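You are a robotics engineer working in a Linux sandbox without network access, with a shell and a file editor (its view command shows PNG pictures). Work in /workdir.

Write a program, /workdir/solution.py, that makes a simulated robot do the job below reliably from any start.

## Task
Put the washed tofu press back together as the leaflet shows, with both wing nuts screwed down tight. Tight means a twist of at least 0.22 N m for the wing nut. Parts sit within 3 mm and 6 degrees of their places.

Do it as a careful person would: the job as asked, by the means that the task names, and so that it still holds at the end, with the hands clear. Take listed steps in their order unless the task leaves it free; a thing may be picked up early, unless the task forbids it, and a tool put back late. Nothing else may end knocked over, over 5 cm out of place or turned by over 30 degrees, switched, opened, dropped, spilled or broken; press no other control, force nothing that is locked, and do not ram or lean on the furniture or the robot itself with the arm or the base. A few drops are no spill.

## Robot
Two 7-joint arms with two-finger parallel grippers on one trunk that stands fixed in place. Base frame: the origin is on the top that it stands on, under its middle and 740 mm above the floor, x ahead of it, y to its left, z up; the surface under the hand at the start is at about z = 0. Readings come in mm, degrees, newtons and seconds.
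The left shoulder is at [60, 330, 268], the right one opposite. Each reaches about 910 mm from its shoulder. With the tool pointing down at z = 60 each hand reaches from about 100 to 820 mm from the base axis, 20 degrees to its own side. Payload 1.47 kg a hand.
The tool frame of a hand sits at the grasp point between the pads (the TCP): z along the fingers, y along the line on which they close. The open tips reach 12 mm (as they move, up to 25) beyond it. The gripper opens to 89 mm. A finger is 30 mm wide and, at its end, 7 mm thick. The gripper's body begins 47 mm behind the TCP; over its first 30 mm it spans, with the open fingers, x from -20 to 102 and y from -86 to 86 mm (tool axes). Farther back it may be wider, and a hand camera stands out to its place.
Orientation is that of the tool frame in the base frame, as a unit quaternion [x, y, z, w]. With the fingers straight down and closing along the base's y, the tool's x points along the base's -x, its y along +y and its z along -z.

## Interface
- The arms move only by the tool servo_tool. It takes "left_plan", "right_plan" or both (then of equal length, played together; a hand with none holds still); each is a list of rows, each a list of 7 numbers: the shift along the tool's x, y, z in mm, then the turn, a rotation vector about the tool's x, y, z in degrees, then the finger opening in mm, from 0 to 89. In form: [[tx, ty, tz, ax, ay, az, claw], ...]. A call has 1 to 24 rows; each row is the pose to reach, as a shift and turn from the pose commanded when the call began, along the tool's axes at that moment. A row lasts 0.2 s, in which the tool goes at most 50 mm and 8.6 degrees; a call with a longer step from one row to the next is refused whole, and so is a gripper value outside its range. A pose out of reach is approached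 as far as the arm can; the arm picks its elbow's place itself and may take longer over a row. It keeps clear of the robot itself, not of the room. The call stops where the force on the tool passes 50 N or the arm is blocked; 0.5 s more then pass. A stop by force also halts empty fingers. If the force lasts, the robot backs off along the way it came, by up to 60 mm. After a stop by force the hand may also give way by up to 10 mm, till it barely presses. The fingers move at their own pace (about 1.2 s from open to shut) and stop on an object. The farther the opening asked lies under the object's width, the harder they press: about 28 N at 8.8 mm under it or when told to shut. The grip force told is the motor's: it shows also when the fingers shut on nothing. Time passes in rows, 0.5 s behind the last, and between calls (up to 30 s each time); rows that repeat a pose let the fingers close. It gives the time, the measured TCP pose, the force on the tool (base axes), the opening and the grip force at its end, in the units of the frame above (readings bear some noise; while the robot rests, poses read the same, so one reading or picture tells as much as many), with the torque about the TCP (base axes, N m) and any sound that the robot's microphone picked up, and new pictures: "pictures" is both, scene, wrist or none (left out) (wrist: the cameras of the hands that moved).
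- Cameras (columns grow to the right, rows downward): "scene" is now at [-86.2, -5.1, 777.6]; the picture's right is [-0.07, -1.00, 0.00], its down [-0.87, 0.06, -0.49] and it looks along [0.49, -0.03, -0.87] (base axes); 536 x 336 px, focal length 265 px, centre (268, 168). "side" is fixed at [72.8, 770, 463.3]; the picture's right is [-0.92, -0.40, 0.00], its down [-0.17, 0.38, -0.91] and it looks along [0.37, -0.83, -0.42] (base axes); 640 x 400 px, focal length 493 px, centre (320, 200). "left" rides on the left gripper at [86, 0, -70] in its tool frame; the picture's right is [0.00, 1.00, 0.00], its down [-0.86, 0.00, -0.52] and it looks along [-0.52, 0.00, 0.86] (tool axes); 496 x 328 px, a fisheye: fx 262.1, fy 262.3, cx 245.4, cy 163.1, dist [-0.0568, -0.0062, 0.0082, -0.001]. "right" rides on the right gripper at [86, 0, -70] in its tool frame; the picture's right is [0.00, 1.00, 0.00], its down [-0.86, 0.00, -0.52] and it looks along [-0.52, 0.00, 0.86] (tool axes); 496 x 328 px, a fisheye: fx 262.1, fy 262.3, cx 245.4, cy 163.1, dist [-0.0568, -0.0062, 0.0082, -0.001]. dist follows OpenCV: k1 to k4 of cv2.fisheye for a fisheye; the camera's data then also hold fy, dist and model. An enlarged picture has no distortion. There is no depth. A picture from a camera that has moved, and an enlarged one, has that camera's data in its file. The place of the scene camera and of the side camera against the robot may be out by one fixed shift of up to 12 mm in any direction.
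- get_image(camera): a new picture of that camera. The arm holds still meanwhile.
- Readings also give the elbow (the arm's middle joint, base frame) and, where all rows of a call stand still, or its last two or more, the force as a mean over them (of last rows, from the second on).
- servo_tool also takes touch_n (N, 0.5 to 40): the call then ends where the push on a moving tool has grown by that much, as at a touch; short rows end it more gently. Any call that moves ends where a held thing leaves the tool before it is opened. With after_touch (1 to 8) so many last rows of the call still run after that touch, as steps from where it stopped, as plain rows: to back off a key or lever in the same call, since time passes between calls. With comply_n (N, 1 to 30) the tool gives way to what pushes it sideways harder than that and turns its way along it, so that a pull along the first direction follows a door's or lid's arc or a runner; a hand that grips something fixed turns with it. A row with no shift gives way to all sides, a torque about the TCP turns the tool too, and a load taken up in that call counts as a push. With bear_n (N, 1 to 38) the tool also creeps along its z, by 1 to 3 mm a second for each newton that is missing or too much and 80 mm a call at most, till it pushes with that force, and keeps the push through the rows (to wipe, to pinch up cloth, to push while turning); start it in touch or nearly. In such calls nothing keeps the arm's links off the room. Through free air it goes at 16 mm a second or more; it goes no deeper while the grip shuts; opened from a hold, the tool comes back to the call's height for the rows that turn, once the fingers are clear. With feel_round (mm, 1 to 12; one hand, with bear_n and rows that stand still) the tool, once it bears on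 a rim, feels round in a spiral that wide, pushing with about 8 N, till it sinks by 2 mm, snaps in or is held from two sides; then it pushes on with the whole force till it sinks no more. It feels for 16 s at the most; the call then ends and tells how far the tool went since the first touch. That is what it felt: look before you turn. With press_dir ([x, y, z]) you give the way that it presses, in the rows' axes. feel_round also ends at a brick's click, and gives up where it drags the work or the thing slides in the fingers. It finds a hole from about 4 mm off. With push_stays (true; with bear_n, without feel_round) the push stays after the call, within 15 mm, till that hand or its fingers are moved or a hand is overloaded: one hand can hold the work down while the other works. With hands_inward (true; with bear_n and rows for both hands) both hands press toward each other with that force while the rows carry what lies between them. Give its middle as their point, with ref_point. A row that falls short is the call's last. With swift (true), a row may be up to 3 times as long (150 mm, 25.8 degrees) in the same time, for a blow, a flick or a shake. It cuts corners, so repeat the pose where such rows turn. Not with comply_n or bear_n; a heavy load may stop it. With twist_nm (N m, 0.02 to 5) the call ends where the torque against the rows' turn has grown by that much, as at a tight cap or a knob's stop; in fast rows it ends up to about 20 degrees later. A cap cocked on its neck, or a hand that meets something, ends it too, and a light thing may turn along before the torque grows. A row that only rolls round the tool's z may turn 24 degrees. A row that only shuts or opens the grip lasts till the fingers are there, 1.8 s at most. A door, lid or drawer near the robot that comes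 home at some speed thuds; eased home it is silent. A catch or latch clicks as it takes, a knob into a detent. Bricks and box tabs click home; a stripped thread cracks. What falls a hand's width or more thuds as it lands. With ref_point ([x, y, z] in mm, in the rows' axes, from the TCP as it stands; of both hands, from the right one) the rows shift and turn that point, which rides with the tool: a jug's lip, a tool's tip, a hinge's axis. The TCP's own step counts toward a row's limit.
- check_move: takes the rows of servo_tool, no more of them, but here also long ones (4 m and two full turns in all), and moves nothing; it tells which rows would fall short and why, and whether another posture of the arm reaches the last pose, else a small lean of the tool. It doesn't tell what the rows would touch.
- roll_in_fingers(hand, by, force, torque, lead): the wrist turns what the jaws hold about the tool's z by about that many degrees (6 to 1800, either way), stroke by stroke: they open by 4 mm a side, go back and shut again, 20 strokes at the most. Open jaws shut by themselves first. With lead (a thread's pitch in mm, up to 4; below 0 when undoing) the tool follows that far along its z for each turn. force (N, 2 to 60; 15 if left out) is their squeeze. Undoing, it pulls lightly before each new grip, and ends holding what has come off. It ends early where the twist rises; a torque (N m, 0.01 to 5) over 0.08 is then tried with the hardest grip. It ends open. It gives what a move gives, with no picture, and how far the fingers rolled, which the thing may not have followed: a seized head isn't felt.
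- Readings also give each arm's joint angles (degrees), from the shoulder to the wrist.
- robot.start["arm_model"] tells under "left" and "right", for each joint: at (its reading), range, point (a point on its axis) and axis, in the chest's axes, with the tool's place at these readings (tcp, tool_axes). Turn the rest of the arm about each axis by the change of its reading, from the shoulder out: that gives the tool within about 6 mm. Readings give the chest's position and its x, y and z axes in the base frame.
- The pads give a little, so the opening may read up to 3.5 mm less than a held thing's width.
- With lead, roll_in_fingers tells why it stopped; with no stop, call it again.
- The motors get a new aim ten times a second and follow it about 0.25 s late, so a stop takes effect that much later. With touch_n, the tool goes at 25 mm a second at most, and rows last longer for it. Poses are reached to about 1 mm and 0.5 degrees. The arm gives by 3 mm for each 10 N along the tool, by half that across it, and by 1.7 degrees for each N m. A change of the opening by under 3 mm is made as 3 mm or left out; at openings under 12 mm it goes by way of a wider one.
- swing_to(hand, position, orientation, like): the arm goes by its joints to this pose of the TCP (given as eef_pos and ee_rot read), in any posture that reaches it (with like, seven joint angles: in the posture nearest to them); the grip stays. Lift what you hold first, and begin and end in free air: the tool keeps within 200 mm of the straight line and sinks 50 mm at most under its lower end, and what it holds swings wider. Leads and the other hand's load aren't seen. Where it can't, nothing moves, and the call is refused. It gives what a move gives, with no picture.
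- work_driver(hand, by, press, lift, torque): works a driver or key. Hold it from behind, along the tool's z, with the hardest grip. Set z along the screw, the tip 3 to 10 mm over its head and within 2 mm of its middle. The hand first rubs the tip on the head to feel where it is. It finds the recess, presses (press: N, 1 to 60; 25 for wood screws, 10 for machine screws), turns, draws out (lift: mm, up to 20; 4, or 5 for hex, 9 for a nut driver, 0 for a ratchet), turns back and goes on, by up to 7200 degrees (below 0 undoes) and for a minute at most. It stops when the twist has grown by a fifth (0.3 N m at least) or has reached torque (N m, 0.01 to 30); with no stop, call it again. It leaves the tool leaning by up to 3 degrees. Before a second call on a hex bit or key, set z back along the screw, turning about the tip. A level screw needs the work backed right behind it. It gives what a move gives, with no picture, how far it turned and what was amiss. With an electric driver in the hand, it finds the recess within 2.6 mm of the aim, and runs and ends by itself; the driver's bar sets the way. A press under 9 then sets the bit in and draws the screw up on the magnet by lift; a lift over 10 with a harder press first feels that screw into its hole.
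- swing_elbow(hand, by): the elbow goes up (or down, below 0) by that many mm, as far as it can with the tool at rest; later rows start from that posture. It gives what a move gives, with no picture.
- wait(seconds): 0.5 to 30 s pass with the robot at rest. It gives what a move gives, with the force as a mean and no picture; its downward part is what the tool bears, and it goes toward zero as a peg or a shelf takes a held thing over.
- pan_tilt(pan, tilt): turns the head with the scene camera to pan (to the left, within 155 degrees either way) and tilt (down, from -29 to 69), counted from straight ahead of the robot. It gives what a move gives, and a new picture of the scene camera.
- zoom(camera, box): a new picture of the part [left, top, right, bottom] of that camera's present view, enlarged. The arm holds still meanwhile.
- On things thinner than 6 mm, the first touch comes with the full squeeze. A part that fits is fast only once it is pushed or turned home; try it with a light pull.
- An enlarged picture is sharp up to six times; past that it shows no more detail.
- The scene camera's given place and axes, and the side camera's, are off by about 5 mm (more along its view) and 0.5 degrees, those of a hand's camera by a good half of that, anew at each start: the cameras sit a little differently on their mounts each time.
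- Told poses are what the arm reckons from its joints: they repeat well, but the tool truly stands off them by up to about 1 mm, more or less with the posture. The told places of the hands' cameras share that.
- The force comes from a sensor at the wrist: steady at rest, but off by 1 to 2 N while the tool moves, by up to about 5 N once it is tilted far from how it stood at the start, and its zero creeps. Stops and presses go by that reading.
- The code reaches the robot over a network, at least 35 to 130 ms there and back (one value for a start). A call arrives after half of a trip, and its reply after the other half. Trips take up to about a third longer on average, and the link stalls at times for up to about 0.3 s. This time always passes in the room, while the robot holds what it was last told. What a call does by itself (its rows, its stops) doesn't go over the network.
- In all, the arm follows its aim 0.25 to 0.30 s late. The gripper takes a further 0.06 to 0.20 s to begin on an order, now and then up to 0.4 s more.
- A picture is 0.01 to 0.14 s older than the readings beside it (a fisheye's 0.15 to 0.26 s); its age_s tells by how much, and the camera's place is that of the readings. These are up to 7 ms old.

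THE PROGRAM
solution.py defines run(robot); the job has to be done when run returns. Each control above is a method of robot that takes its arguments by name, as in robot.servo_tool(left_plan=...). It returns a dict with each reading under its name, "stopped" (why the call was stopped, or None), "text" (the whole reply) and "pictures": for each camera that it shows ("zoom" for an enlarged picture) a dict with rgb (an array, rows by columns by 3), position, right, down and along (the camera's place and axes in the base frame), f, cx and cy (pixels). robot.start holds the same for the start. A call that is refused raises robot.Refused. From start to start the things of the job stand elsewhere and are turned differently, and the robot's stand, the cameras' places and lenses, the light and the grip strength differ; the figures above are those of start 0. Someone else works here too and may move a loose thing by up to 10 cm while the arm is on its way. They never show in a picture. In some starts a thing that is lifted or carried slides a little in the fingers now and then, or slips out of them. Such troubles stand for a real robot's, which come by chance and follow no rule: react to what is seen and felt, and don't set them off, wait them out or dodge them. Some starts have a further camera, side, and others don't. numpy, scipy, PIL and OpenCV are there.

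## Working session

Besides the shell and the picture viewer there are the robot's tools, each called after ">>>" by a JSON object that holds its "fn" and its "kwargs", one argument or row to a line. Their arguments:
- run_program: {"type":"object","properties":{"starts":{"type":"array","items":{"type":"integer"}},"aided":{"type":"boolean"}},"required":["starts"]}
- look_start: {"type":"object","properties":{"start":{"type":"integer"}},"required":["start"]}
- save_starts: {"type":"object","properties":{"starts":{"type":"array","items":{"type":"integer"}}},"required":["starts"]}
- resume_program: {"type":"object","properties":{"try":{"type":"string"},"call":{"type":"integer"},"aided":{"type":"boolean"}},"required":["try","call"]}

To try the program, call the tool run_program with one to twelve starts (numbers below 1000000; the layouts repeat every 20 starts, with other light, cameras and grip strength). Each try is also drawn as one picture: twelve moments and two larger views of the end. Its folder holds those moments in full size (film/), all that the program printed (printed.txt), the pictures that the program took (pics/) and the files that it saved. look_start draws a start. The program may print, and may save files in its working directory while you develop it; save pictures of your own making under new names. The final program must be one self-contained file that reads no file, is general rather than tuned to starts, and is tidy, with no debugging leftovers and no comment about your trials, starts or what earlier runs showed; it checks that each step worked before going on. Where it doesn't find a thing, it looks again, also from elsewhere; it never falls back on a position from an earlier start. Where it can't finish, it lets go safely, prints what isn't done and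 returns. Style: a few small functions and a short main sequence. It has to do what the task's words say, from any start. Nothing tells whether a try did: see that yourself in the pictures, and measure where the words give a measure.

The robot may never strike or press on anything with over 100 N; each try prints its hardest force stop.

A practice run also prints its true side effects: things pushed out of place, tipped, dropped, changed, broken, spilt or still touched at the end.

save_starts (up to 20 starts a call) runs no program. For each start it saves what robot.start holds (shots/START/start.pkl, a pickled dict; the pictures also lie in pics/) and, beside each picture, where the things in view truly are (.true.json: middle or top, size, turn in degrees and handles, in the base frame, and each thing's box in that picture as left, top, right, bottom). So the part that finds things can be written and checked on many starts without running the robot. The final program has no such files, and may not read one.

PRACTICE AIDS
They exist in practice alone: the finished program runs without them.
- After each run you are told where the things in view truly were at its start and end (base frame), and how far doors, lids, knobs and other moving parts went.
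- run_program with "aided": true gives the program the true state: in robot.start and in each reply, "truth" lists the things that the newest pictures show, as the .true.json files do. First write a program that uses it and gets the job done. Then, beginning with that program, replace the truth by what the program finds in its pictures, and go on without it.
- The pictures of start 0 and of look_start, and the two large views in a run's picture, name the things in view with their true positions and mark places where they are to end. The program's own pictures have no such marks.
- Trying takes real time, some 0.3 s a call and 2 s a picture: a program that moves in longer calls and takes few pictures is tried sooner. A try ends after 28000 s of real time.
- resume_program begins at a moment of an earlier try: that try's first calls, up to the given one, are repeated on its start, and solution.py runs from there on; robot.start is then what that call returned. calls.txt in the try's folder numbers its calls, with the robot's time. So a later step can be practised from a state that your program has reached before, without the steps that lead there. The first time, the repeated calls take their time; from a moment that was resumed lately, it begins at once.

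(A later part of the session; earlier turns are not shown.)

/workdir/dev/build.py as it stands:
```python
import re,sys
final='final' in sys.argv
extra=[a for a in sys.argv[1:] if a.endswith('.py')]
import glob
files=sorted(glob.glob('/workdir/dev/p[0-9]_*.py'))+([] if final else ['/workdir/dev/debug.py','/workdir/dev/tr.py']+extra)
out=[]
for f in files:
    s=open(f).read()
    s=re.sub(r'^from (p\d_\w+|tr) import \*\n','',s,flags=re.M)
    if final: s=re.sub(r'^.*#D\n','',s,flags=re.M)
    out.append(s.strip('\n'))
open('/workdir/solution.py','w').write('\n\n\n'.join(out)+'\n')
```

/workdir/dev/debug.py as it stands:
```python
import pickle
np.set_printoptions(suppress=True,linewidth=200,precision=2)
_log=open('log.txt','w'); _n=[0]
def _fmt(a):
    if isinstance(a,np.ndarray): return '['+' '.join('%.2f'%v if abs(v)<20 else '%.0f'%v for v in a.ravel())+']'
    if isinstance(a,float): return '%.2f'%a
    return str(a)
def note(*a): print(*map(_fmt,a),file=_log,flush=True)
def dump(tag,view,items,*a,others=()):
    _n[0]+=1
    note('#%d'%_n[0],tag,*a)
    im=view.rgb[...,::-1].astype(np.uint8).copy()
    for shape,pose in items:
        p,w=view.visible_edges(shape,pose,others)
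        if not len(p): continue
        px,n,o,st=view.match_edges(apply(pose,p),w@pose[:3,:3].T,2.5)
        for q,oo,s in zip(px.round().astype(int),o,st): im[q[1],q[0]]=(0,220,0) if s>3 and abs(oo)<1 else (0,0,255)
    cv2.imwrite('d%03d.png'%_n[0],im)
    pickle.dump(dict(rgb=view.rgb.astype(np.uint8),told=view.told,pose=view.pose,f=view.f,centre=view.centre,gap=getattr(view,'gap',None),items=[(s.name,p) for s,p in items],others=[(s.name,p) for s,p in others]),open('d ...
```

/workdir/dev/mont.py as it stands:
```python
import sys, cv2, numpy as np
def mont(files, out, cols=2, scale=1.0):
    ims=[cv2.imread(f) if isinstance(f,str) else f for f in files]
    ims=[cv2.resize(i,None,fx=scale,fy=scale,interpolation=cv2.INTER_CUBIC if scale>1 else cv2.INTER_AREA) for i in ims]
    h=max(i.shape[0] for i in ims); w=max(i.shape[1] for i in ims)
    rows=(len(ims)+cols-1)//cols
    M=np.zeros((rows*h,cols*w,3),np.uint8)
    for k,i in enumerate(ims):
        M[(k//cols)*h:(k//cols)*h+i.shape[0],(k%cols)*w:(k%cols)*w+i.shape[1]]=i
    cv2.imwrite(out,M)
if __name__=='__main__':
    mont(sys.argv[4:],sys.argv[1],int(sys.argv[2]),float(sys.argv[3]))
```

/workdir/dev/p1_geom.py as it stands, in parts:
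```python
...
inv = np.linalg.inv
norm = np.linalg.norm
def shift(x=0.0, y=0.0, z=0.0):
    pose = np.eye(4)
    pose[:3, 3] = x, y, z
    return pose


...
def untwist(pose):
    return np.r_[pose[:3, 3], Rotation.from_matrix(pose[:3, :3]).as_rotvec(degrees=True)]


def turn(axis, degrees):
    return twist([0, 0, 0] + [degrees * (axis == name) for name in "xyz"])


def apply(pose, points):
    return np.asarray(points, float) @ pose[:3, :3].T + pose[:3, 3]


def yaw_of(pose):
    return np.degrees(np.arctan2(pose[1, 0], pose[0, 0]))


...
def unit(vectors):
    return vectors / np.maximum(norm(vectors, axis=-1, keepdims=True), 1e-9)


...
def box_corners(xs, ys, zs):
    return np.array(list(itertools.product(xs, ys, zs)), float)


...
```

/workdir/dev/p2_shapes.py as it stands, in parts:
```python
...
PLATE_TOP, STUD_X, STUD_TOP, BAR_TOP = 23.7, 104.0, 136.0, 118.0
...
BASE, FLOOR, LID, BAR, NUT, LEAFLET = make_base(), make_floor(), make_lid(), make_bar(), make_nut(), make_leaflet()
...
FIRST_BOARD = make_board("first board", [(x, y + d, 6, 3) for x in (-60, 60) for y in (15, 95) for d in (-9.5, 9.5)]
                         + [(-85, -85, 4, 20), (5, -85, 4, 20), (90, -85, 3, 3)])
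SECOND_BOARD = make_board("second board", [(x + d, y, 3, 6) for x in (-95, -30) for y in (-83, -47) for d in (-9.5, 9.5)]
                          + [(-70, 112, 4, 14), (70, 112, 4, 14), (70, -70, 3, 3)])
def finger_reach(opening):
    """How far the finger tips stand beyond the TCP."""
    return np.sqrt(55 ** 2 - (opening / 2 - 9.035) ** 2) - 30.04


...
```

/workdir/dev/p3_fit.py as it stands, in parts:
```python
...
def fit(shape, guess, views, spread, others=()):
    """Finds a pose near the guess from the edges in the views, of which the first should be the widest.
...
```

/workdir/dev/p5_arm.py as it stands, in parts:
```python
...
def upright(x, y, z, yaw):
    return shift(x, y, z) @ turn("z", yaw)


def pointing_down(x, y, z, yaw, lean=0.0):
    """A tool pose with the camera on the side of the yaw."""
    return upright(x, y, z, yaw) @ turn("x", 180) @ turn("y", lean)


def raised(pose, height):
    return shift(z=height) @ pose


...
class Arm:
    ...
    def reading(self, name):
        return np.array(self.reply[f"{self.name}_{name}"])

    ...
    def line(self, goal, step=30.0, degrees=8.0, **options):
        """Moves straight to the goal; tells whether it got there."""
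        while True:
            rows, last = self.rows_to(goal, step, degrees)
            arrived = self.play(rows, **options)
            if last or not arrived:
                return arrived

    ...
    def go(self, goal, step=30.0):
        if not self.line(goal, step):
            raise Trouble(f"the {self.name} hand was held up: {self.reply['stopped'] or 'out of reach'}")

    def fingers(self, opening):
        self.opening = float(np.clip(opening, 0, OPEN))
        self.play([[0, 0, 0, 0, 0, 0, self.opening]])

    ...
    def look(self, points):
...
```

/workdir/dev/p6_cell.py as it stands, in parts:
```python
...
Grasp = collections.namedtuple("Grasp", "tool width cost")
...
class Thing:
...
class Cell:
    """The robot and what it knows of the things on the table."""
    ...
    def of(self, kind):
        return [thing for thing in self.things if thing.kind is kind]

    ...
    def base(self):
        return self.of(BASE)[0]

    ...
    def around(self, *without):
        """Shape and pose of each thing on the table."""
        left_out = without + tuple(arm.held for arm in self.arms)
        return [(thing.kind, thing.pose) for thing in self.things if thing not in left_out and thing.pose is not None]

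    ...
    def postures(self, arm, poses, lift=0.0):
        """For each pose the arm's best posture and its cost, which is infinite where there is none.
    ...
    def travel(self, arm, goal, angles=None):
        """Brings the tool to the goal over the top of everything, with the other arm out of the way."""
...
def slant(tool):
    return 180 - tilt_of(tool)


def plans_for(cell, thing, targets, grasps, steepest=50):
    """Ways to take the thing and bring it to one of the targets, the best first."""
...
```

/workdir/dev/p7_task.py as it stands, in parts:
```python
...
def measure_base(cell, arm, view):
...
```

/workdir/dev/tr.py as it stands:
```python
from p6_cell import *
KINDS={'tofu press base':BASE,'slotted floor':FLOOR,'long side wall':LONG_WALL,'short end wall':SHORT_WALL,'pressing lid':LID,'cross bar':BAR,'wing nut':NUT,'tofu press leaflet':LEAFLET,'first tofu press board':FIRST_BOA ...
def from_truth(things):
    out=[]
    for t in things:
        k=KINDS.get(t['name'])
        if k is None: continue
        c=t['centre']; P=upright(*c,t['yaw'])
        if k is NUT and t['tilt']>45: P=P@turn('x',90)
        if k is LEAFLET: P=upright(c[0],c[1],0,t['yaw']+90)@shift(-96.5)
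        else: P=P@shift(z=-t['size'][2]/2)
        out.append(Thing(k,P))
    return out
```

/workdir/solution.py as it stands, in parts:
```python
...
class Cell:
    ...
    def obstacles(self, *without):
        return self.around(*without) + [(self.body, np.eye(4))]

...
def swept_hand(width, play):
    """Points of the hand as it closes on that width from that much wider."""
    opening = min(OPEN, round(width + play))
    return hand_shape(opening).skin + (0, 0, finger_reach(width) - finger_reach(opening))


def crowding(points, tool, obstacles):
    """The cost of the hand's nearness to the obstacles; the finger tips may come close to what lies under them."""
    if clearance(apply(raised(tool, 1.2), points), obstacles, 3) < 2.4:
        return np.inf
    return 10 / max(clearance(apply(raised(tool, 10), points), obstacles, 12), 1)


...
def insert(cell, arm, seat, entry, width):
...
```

```bash
grep -v -e ' cal ' -e ' base ' $(ls -d /workdir/runs/* | tail -1)/log.txt | cut -c1-170
```

```text
calibrated left [-0.40 -0.54 8.94 0.18 -0.03 0.08 -0.55 0.53 0.43] 23.40 [0.10 0.11 -0.05 0.20 0.05 0.00] [-0.18 0.00 0.01 -0.05 -0.00 -0.03] [-0.09 0.15 0.07 0.23 0.01 0
calibrated right [2.04 -1.43 2.95 0.03 -0.12 -0.07 -0.09 -1.62 0.07] 8.05 [0.05 0.29 -0.20 0.09 -0.00 -0.00] [0.22 -0.24 0.09 -0.05 0.09 -0.01] [-0.22 0.05 0.13 0.06 0.07
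plan slotted floor left 13.78 [24 0.00 26 0.00 180 0.00] [59 -9.10 -30 166 168 -23 125]
refused the left arm can't get down there
plan slotted floor left 14.28 [6.00 0.00 26 180 0.00 0.00] [67 -7.76 -32 164 169 -23 -50]
#9 locate 0.94 [0.32 -0.31 0.80 -9.62 -0.49 0.32]
plan slotted floor left 12.38 [-24 0.00 26 180 0.00 0.00] [102 -14.59 -28 173 136 -23 21]
#10 locate 0.97 [0.29 -0.25 0.18 -0.04 -0.02 -0.01]
plan slotted floor left 12.33 [-24 0.00 26 180 0.00 0.00] [102 -14.68 -28 173 135 -23 22]
down None [-0.10 -0.29 -0.19 0.09 -0.25 0.02]
gap 58.00 [-0.50 0.10 0.20] [26]
lifted 58.00 [-0.10 0.00 -0.80]
swing refused [98 -40 -26 165 148 -54 2.80] [55 1.24 -0.50 121 0.01 58 89]
swing refused [98 -40 -26 165 148 -54 2.80] [77 -19.13 -13.20 143 74 2.12 46]
swing refused [86 -29 -18.50 153 113 -25 22] [77 -19.13 -13.20 143 74 2.12 46]
#11 hold 1.00 [0.33 0.02 -0.54 0.28 -0.33 0.02]
error [-1.12 -1.45 39 0.21 -0.21 0.28] [-1.80 -0.11 -0.14 -0.02 -0.10 -0.22] [0.82 0.11 0.14 0.13 0.13 0.02]
#13 hold 1.00 [0.01 -0.02 0.05 0.01 -0.00 0.00]
error [-0.55 -0.81 15.96 -0.18 0.17 -0.18] [-2.11 0.43 -0.32 -0.18 -0.23 -0.02] [0.47 0.08 0.35 0.06 -0.03 -0.06]
#15 hold 1.00 [-0.00 0.04 -0.01 0.01 0.01 0.02]
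error [0.19 0.39 16.05 0.29 -0.11 0.34] [-1.88 0.58 -0.14 0.08 -0.12 -0.33] [0.57 -0.05 0.04 -0.02 0.05 -0.08]
height -3
inserted stopped in row 8 ( [0.69 -0.44 -0.07 -0.21 -0.13 -0.09] [-0.50 0.10 0.80]
#18 check 1.00 [-0.28 -0.30 -0.08 0.03 -0.13 -0.13]
plan long wall left 2.85 [-0.00 0.00 59 0.00 180 0.00] [9.97 -12.65 0.39 161 0.16 31 98]
#19 locate 0.93 [-0.48 -1.48 1.46 -0.15 0.86 -0.18]
plan long wall left 2.84 [-0.00 0.00 59 0.00 180 0.00] [10.41 -13.04 0.41 161 -1.37 32 100]
down None [1.12 -0.90 -0.06 0.03 0.27 0.09]
gap 11.90 [-0.10 0.00 0.30] [25]
lifted 11.90 [-0.10 0.10 -0.60]
#20 hold 0.90 [1.67 0.09 -4.80 0.10 -0.70 0.08]
error [1.13 -1.27 31 0.17 -0.62 0.45] [-0.06 -1.37 -1.01 -0.02 0.09 -0.37] [0.27 0.36 0.25 0.02 0.05 -0.01]
#22 hold 0.91 [-0.05 0.07 -0.00 0.05 0.03 0.00]
error [-0.22 -0.04 10.63 -0.04 0.06 -0.02] [0.21 -1.11 -0.64 0.10 0.12 -0.33] [0.44 0.05 0.10 0.00 0.08 -0.03]
height -3
inserted stopped in row 6 ( [-1.01 0.51 0.24 -0.12 0.29 0.01] [-0.20 -0.10 -0.50]
#25 check 0.98 [-0.90 0.51 0.86 0.26 0.61 -0.01]
plan long wall left 2.53 [-0.00 0.00 59 0.00 180 0.00] [8.84 1.56 -0.19 146 0.01 33 97]
#26 locate 0.93 [-0.27 -1.70 1.34 -0.19 0.84 -0.21]
plan long wall left 2.51 [-0.00 0.00 59 0.00 180 0.00] [9.22 1.27 -0.19 146 -1.45 33 98]
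down None [0.37 0.51 -0.69 -0.02 -0.19 0.22]
gap 11.90 [-0.20 0.10 0.10] [25]
lifted 11.90 [-0.10 -0.10 -0.80]
#27 hold 0.91 [0.40 0.04 -7.93 0.01 -0.33 0.08]
error [2.91 0.61 28 0.00 -0.44 0.17] [-2.37 0.72 -0.75 -0.01 -0.06 -0.08] [0.47 -0.03 0.25 0.08 0.10 0.05]
#29 hold 0.94 [0.04 0.01 -0.05 0.01 -0.03 0.00]
error [0.20 -0.14 11.40 0.31 -0.09 -0.38] [-2.25 0.14 -0.97 -0.35 -0.11 0.27] [0.27 -0.08 0.16 0.06 0.08 0.00]
#31 hold 0.95 [0.01 -0.03 -0.04 0.00 -0.03 -0.01]
error [-0.19 0.18 10.97 -0.10 0.16 0.14] [-2.61 0.44 -0.91 -0.27 0.11 0.16] [0.75 0.04 -0.10 0.14 0.16 -0.09]
height -3
inserted stopped in row 6 ( [-0.82 0.67 5.17 -0.17 0.17 0.12] [-0.30 0.40 0.60]
#34 check 0.93 [-1.17 -0.18 1.24 -0.07 0.94 0.17]
plan short wall left 7.25 [30 0.00 63 180 0.00 0.00] [67 44 -0.88 79 0.74 57 66]
#35 locate 1.00 [-0.10 0.08 -0.38 0.05 -0.28 0.03]
plan short wall left 7.20 [30 0.00 63 180 0.00 0.00] [67 44 -0.90 79 0.42 56 66]
down None [0.81 -0.05 -0.45 0.06 0.18 0.03]
gap 11.90 [-0.30 0.10 0.20] [25]
lifted 11.90 [-0.10 0.00 -0.50]
#36 hold 0.78 [-0.69 0.15 -0.59 0.27 0.16 0.09]
error [-1.00 0.07 86 0.23 0.33 -0.27] [0.17 0.35 -0.01 -0.11 -0.23 0.26] [0.19 -0.48 0.01 0.09 -0.07 0.05]
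#38 hold 0.94 [-0.17 0.06 -0.20 0.06 0.01 -0.00]
error [-0.33 -0.16 61 0.04 -0.14 0.37] [0.10 0.28 -0.64 -0.16 -0.03 0.06] [-0.19 -0.51 -0.09 0.03 -0.03 0.00]
#40 hold 0.96 [-0.10 0.02 -0.06 0.00 0.02 -0.00]
error [0.28 -0.03 61 0.06 -0.22 -0.26] [0.26 0.35 -0.38 -0.12 0.12 0.18] [-0.25 -0.42 -0.01 0.03 -0.04 0.03]
height 18
inserted None [-0.66 0.24 18.46 0.03 0.44 -0.29] [-0.40 0.10 0.00]
#43 check 0.91 [0.09 0.08 0.73 -0.02 0.05 -0.14]
plan short wall right 7.55 [24 0.00 60 -174 -0.00 47] [0.62 1.03 0.00 145 0.34 64 0.39]
#44 locate 0.98 [0.37 -0.62 -0.44 0.02 -0.19 0.07]
plan short wall right 7.25 [24 0.00 60 -174 -0.00 47] [0.54 0.95 0.00 145 0.28 64 0.28]
down None [-0.37 0.19 0.19 0.35 -0.20 -0.02]
gap 11.90 [0.10 -0.20 0.10] [26]
lifted 11.90 [0.30 0.00 -0.30]
#45 hold 0.96 [-0.93 0.17 -0.20 0.24 -0.10 0.20]
error [0.20 -0.24 85 -0.15 -0.30 0.12] [-1.38 -0.38 0.33 -0.16 0.21 0.16] [0.74 0.58 -0.05 -0.03 0.09 0.03]
#47 hold 0.95 [0.03 -0.02 0.32 -0.05 0.27 -0.05]
error [0.81 0.67 61 0.11 0.22 -0.08] [-0.75 -0.54 0.11 -0.08 0.12 -0.01] [0.96 0.44 -0.26 0.02 0.15 -0.01]
#49 hold 0.93 [-0.10 0.06 -0.33 0.07 -0.24 0.02]
error [-0.52 0.18 62 0.12 -0.23 0.07] [-1.33 -0.49 -0.05 0.07 -0.10 -0.00] [1.11 0.56 -0.33 0.01 0.16 -0.00]
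height 18
inserted None [1.03 -0.07 16.68 0.09 -0.29 0.08] [0.00 -0.30 -0.30]
#52 check 1.00 [-0.10 0.30 0.23 -0.14 -0.01 -0.20]
plan lid right 2.98 [-0.00 0.00 65 0.00 180 0.00] [-21 -6.88 -0.13 154 -0.03 33 -98]
#53 locate 0.88 [0.12 -0.10 0.46 -0.03 0.21 0.13]
plan lid right 2.79 [-0.00 0.00 65 0.00 180 0.00] [-21 -6.94 -0.13 154 0.34 33 -98]
down None [-0.13 0.18 -0.19 0.23 -0.15 -0.28]
gap 20.20 [-0.30 -0.60 0.40] [25]
lifted 20.20 [0.60 -0.30 -0.70]
#54 hold 0.70 [-1.55 0.47 -0.78 0.56 1.23 0.10]
error [-0.32 2.66 71 0.84 0.94 -0.18] [-0.46 1.64 0.51 -0.15 -0.01 0.35] [0.31 -0.62 -0.11 0.09 0.08 -0.04]
#56 hold 0.77 [0.21 -0.46 -0.63 -0.37 -0.03 0.01]
error [0.89 -0.43 48 -0.36 -0.06 -0.14] [-0.78 1.46 0.60 -0.23 0.05 0.51] [0.49 -0.72 -0.06 -0.02 0.09 -0.02]
#58 hold 0.80 [-0.06 -0.01 0.02 -0.03 -0.06 -0.01]
error [0.35 -0.52 49 -0.40 -0.16 -0.16] [-1.00 1.42 0.34 0.12 -0.02 0.64] [0.45 -0.68 -0.03 -0.01 0.10 -0.02]
height -3
inserted stopped in row 21  [-1.51 -0.58 -0.24 0.10 0.39 0.33] [-0.40 -0.70 0.20]
#61 check 0.93 [-1.74 -0.46 0.13 -0.15 -0.34 0.12]
plan cross bar right 2.62 [-6.00 0.00 27 0.00 180 0.00] [-17.24 14.59 -0.81 134 0.39 31 85]
#62 locate 0.94 [-0.30 -1.09 -2.70 3.25 -6.10 0.58]
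plan cross bar right 2.62 [-0.00 0.00 27 0.00 180 0.00] [-18.96 17.25 -0.58 130 9.66 37 75]
down None [-0.04 0.08 -0.96 -0.06 0.12 -0.21]
gap 28.10 [0.10 -0.20 0.50] [25]
lifted 28.10 [0.00 -0.30 -0.90]
#63 hold 0.99 [1.16 -0.23 -1.91 0.02 0.41 0.03]
error [1.16 1.14 63 0.56 0.44 0.33] [-0.59 0.85 0.23 -0.54 0.03 -0.30] [0.47 -0.43 -0.03 0.06 0.11 -0.08]
#65 hold 0.95 [-0.17 -0.03 0.73 -0.06 0.34 0.05]
error [-1.14 0.25 42 -0.13 0.54 -0.11] [0.12 1.51 0.43 -0.46 0.23 -0.13] [0.31 -0.69 -0.06 0.10 0.09 0.05]
#67 hold 0.99 [0.01 0.01 -0.46 -0.13 -0.20 -0.04]
error [0.30 -0.46 41 -0.17 -0.33 -0.13] [-0.27 1.10 0.29 -0.38 0.08 -0.02] [0.57 -0.80 0.08 -0.00 0.14 -0.06]
height -3
inserted stopped in row 18  [-0.51 -0.39 -0.48 -0.17 -0.20 -0.07] [0.00 -0.80 0.80]
#70 check 0.99 [-0.14 0.18 -0.20 -0.06 0.17 -0.15]
```

View /workdir/runs/013_start0/film.png

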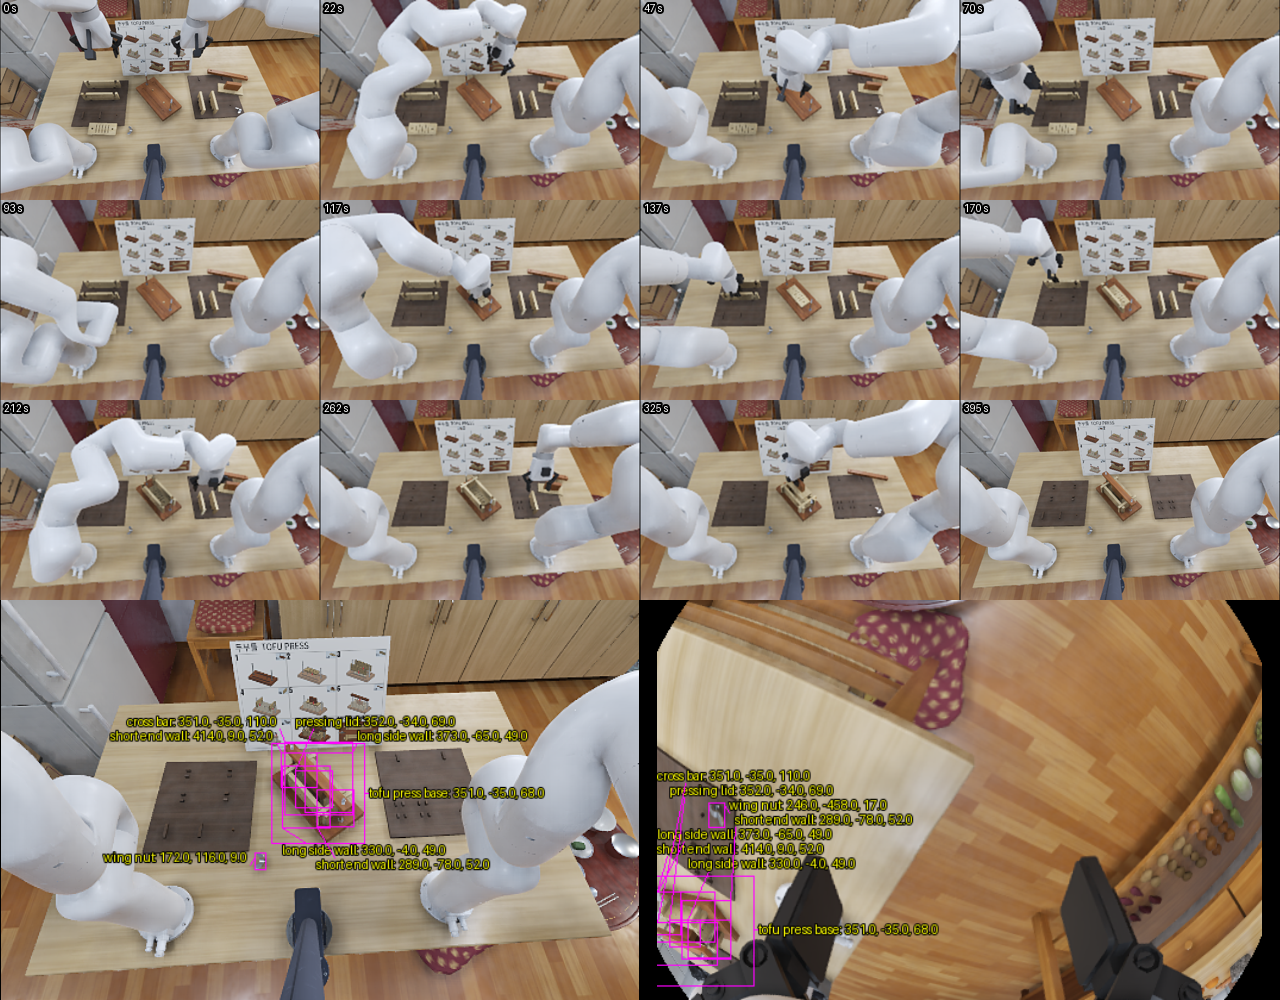

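```bash
cd /workdir
tail -3 runs/013_start0/calls.txt; ls runs/013_start0 | grep -v '^d0'
```

```text
339 391.0 s wait
340 391.1 s zoom
341 395.0 s swing_to
calls.txt
film
film.png
log.txt
pics
printed.txt
solution.py
state.pkl
```

```bash
cd /workdir/dev; cat > res.py <<'E'
def resumed(robot,run,start):
    st=pickle.load(open('/workdir/shots/%d/start.pkl'%(start%20),'rb')); st.update({k:v for k,v in robot.start.items() if k!='pictures'}); robot.start=st
    cell=Cell(robot); S=pickle.load(open('/workdir/runs/%s/state.pkl'%run,'rb'))
    byname={k.name:k for k in KINDS.values()}
    for n,p,seat in S[:-2]:
        cell.things.append(Thing(byname[n],p)); cell.things[-1].seat=seat
    for a,c in zip(cell.arms,S[-2:]): a.correction=c
    return cell
def save(cell):
    pickle.dump([(t.kind.name, t.pose, t.seat) for t in cell.things] + [a.correction for a in cell.arms], open("state.pkl", "wb"))
E
cat > x2.py <<'E'
def nut_look(cell,arm,nut,guesses,spread):
    view=arm.look(apply(shift(*apply(nut.pose,NUT.middle)),box_corners(*[(-25,25)]*3)))
    res=[fit(NUT,g,[view],spread,cell.around(nut)) for g in guesses]
    pose,share,_=max(res,key=lambda r:r[1])
    dump('nut',view,[(NUT,pose)],[round(float(r[1]),2) for r in res],untwist(inv(nut.pose)@pose),pose[:3,3],pose[2,:3])
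    nut.pose=pose
def lying(pose,z):
    ax=unit(pose[:2,2]); P=np.eye(4); P[:3,2]=[*ax,0]; P[:3,1]=[0,0,1]; P[:3,0]=np.cross(P[:3,1],P[:3,2]); c=apply(pose,(0,0,11))
    P[:3,3]=c[0],c[1],z+9; return P@shift(z=-11)
def stand_up(cell,nut,z):
    W=41
    grasps=[Grasp(shift(0,-7.8,zc)@turn('x',90)@turn('z',90)@shift(z=-finger_reach(W)),W,0) for zc in (22,)]
    assert grasps[0].tool[2,0]>0.9, grasps[0].tool
    for k in range(2):
        nut.pose=lying(nut.pose,z)
        board=min(cell.of(FIRST_BOARD)+cell.of(SECOND_BOARD),key=lambda b:norm(b.pose[:3,3]-nut.pose[:3,3]))
        spot=(40,-30) if board.kind is FIRST_BOARD else (40,20)
        targets=[board.pose@upright(*spot,8.5,yaw)@shift(y=-9)@turn('x',27)@shift(y=9) for yaw in range(0,360,30)]
        plan=plans_for(cell,nut,targets,grasps,70)[0]; arm=plan.arm
        tool=nut.pose@plan.grasp.tool
        note('plan',arm.name,plan.cost,plan.angles,slant(plan.target@plan.grasp.tool))
        cell.travel(arm,raised(tool,50),plan.angles)
        if k==0: nut_look(cell,arm,nut,[nut.pose@turn('z',r) for r in (0,20,-20)],(2,2,2,3,3,8))
    arm.opening=55; arm.go(raised(tool,20)); arm.go(raised(tool,6),5)
    arm.line(raised(tool,-8),1.0,touch_n=2); note('touch',arm.reply['stopped'],arm.pose[2,3]+finger_reach(55)-z,arm.reading('force'))
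    arm.go(raised(arm.aim,finger_reach(W)-finger_reach(55)+0.3),2)
    arm.fingers(W-10); note('gap',arm.gap,arm.reading('force'),arm.pose[2,3]+finger_reach(arm.gap)-z)
    arm.held,arm.hold=nut,inv(plan.grasp.tool)
    arm.go(raised(arm.aim,15),5); note('lift',arm.gap,arm.reading('force'))
    nut.pose=arm.pose@arm.hold; nut_look(cell,arm,nut,[nut.pose@turn('z',r) for r in (0,20,-20)],(2,2,2,6,3,8))
    goal=plan.target@plan.grasp.tool
    cell.travel(arm,raised(goal,25))
    nut.pose=arm.pose@arm.hold; nut_look(cell,arm,nut,[nut.pose@turn('z',r) for r in (0,20,-20)],(2,2,2,6,3,8))
    arm.go(raised(goal,6),5); arm.line(raised(goal,-5),1.0,touch_n=1.5); note('set',arm.reply['stopped'],untwist(inv(goal)@arm.pose))
    arm.fingers(60); arm.held=None; arm.go(raised(arm.aim,30),10)
    nut.pose=upright(*plan.target[:2,3],8,yaw_of(plan.target))
    return arm
def regrip(cell,arm,nut,z):
    for k in range(2):
        tools=[nut.pose@shift(z=1.5)@turn('x',180)@turn('z',s)@shift(z=-finger_reach(18)) for s in (0,180)]
        q,c=cell.postures(arm,tools); tool=tools[c.argmin()]
        cell.travel(arm,raised(tool,45))
        nut_look(cell,arm,nut,[nut.pose@turn('z',r) for r in (0,20,-20)],(4,4,1,1,1,8))
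        nut.pose=upright(*nut.pose[:2,3],z,yaw_of(nut.pose))
    tool=nut.pose@shift(z=1.5)@turn('x',180)@turn('z',180*c.argmin())@shift(z=-finger_reach(18))
    arm.opening=30; arm.go(raised(tool,25)); arm.line(tool,3,touch_n=5); note('down',arm.reply['stopped'])
    arm.fingers(8); note('gap',arm.gap,arm.reading('force'))
    arm.held,arm.hold=nut,inv(tool)@nut.pose
    arm.go(raised(arm.aim,20),5)
def run(robot):
    cell=resumed(robot,'013_start0',0)
    nut=cell.of(NUT)[1]
    arm=stand_up(cell,nut,8)
    regrip(cell,arm,nut,8)
    stud=cell.base.pose@shift(-STUD_X,0,STUD_TOP)
    outward=np.degrees(np.arctan2(*(stud[1::-1,3]-arm.shoulder[1::-1])))
    cell.travel(arm,pointing_down(*stud[:2,3],STUD_TOP+25+finger_reach(18),outward+150))
    view=arm.look(apply(cell.base.pose,BASE.points)); 
    nut.pose=arm.pose@arm.hold; measure_base(cell,arm,view)
    nut_look(cell,arm,nut,[nut.pose],(1.5,.5,2,1,3,1))
    note(arm.angles,untwist(inv(arm.pose)@nut.pose)); save(cell)
E
python3 build.py res.py x2.py
```

```text
(no output)
```

>>> {"fn": "resume_program", "kwargs": {
  "try": "013_start0",
  "call": 341
}}

```text
start 0: the program crashed; ended at 396 s after 0 calls; force stops 0; side effects: none; picture: runs/014_start0/film.png
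truly, at the start (base frame, mm): tofu press base middle [351.0, -34.0, 68.0], turned 34.0 degrees; slotted floor middle [187.0, 252.0, 11.0], turned 85.0 degrees; long side wall middle [363.0, 275.0, 38.0], turned -92.0 degrees; short end wall middle [292.0, -261.0, 36.0], turned 0.0 degrees; long side wall middle [443.0, 272.0, 38.0], turned -92.0 degrees; short end wall middle [292.0, -326.0, 36.0], turned 0.0 degrees; pressing lid middle [382.0, -452.0, 41.0], turned -103.0 degrees; cross bar middle [484.0, -462.0, 20.0], turned 77.0 degrees; wing nut middle [172.0, 116.0, 9.0], turned 171.0 degrees; wing nut middle [246.0, -458.0, 17.0], turned 178.0 degrees; tofu press leaflet middle [622.0, -40.0, 133.0], turned -90.0 degrees; second tofu press board middle [357.0, -357.0, 9.0], turned -90.0 degrees; first tofu press board middle [348.0, 276.0, 9.0], turned -92.0 degrees
truly, at the end (base frame, mm): tofu press base middle [351.0, -35.0, 68.0], turned 35.0 degrees; slotted floor middle [351.0, -35.0, 30.0], turned 34.0 degrees; long side wall middle [330.0, -4.0, 49.0], turned -145.0 degrees; short end wall middle [414.0, 9.0, 52.0], turned -55.0 degrees; long side wall middle [372.0, -65.0, 49.0], turned -145.0 degrees; short end wall middle [288.0, -78.0, 52.0], turned 125.0 degrees; pressing lid middle [353.0, -34.0, 69.0], turned -145.0 degrees; cross bar middle [352.0, -35.0, 110.0], turned -145.0 degrees; wing nut middle [172.0, 116.0, 9.0], turned 171.0 degrees; wing nut middle [246.0, -458.0, 17.0], turned 178.0 degrees
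Traceback (most recent call last):
  File "solution.py", line 1162, in run
    arm=stand_up(cell,nut,8)
  File "solution.py", line 1128, in stand_up
    plan=plans_for(cell,nut,targets,grasps,70)[0]; arm=plan.arm
         ~~~~~~~~~~~~~~~~~~~~~~~~~~~~~~~~~~~~~^^^
IndexError: list index out of range
```

```bash
cat $(ls -d /workdir/runs/* | tail -1)/log.txt | cut -c1-200
```

```text
(no output)
```

```bash
cd /workdir/dev; sed -i 's/shift(0,-7.8,zc)/shift(0,-7.5,zc)/' x2.py; python3 build.py res.py x2.py; cd ../tmp; cat > o.py <<'E'
import sys; sys.path.insert(0,'/workdir')
from solution import *
class R: start={}
cell=resumed(R(),'013_start0',0)
nut=cell.of(NUT)[1]; nut.pose=lying(nut.pose,8); W=41
g=Grasp(shift(0,-7.5,22)@turn('x',90)@turn('z',90)@shift(z=-finger_reach(W)),W,0)
print(nut.pose,nut.pose@g.tool)
board=cell.of(SECOND_BOARD)[0]
for s in (27,-27):
  targets=[board.pose@upright(40,20,8.5,yaw)@shift(y=-9)@turn('x',s)@shift(y=9) for yaw in range(0,360,30)]
  print([ (round(slant(t@g.tool)),crowding(swept_hand(W,8),t@g.tool,cell.obstacles(nut))) for t in targets][:3])
  print(crowding(swept_hand(W,14),nut.pose@g.tool,cell.obstacles(nut)),len(plans_for(cell,nut,targets,[g],70)))
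E
python3 o.py
```

```text
[[  -1.      0.      0.03  245.62]
 [   0.03    0.      1.   -468.99]
 [   0.      1.      0.     17.  ]
 [   0.      0.      0.      1.  ]] [[   0.03    1.      0.    246.38]
 [   1.     -0.03    0.   -447.01]
 [   0.      0.     -1.     33.25]
 [   0.      0.      0.      1.  ]]
[(63, np.float64(0.8537378864621193)), (63, np.float64(1.1552053306595673)), (63, 0.8333333333333334)]
3.105714354594407 9
[(117, inf), (117, inf), (117, inf)]
3.105714354594407 0
```

>>> {"fn": "resume_program", "kwargs": {
  "try": "013_start0",
  "call": 341
}}

```text
start 0: the program ran to its end; ended at 458 s after 53 calls; force stops 0; side effects: tp nut1 is still touched; picture: runs/015_start0/film.png
truly, at the start (base frame, mm): tofu press base middle [351.0, -34.0, 68.0], turned 34.0 degrees; slotted floor middle [187.0, 252.0, 11.0], turned 85.0 degrees; long side wall middle [363.0, 275.0, 38.0], turned -92.0 degrees; short end wall middle [292.0, -261.0, 36.0], turned 0.0 degrees; long side wall middle [443.0, 272.0, 38.0], turned -92.0 degrees; short end wall middle [292.0, -326.0, 36.0], turned 0.0 degrees; pressing lid middle [382.0, -452.0, 41.0], turned -103.0 degrees; cross bar middle [484.0, -462.0, 20.0], turned 77.0 degrees; wing nut middle [172.0, 116.0, 9.0], turned 171.0 degrees; wing nut middle [246.0, -458.0, 17.0], turned 178.0 degrees; tofu press leaflet middle [622.0, -40.0, 133.0], turned -90.0 degrees; second tofu press board middle [357.0, -357.0, 9.0], turned -90.0 degrees; first tofu press board middle [348.0, 276.0, 9.0], turned -92.0 degrees
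truly, at the end (base frame, mm): tofu press base middle [351.0, -35.0, 68.0], turned 35.0 degrees; long side wall middle [330.0, -4.0, 49.0], turned -145.0 degrees; short end wall middle [414.0, 9.0, 52.0], turned -55.0 degrees; long side wall middle [372.0, -65.0, 49.0], turned -145.0 degrees; short end wall middle [288.0, -78.0, 52.0], turned 125.0 degrees; pressing lid middle [353.0, -34.0, 69.0], turned -145.0 degrees; cross bar middle [352.0, -35.0, 110.0], turned -145.0 degrees; wing nut middle [172.0, 116.0, 9.0], turned 171.0 degrees; wing nut middle [266.0, -95.0, 171.0], turned 24.0 degrees; second tofu press board middle [357.0, -357.0, 9.0], turned -90.0 degrees; tofu press leaflet middle [622.0, -40.0, 133.0], turned -90.0 degrees; first tofu press board middle [348.0, 276.0, 9.0], turned -92.0 degrees
```

```bash
cd $(ls -d /workdir/runs/* | tail -1); cat log.txt | cut -c1-200; python3 ../../dev/mont.py /workdir/tmp/a.png 4 0.8 d0*.png
```

```text
plan right 13.95 [3.62 -31 -52 176 -47 34 -90] 63.00
#1 nut [0.93, 0.93, 0.93] [-0.14 -1.00 0.02 0.35 0.32 17.74] [246 -469 16.00] [0.30 0.95 -0.01]
plan right 14.19 [3.63 -31 -52 176 -48 34 -90] 63.00
touch stopped in row 12 (right hand): the force on the tool changed by as much as was asked; the commanded pose now lies on the row's line, as far along as the tool got 43.97 [0.10 -0.40 -0.20]
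gap 42.10 [0.10 -0.90 0.20] 47.93
lift 42.10 [0.10 -0.40 -0.10]
#2 nut [0.96, 0.96, 0.43] [0.45 -0.34 -0.47 -0.13 0.78 16.90] [244 -469 31] [0.29 0.96 0.01]
#3 nut [0.93, 0.9, 0.41] [0.52 0.35 1.11 0.30 1.10 16.61] [377 -396 38] [0.12 0.44 0.89]
set stopped in row 10 (right hand): the force on the tool changed by as much as was asked; the commanded pose now lies on the row's line, as far along as the tool got [-1.75 -0.60 0.46 0.35 -0.00 0.21
#4 nut [0.85, 0.85, 0.42] [-0.42 1.95 0.01 0.07 0.16 25] [377 -398 8.01] [-0.00 0.00 1.00]
#5 nut [0.88, 0.87, 0.86] [0.29 -0.39 0.44 -0.23 -0.42 -1.90] [377 -398 8.44] [0.01 -0.00 1.00]
down None
gap 18.00 [0.40 -0.60 0.00]
#6 base 0.95 [-0.12 -0.66 -0.21 -0.09 -0.12 0.00]
#7 nut [0.87] [-0.17 -0.91 0.04 0.60 -0.10 4.25] [266 -96 160] [0.00 0.00 1.00]
[51 -29 -1.70 151 -1.50 58 -149] [0.17 -0.91 26 6.67 180 -0.94]
```

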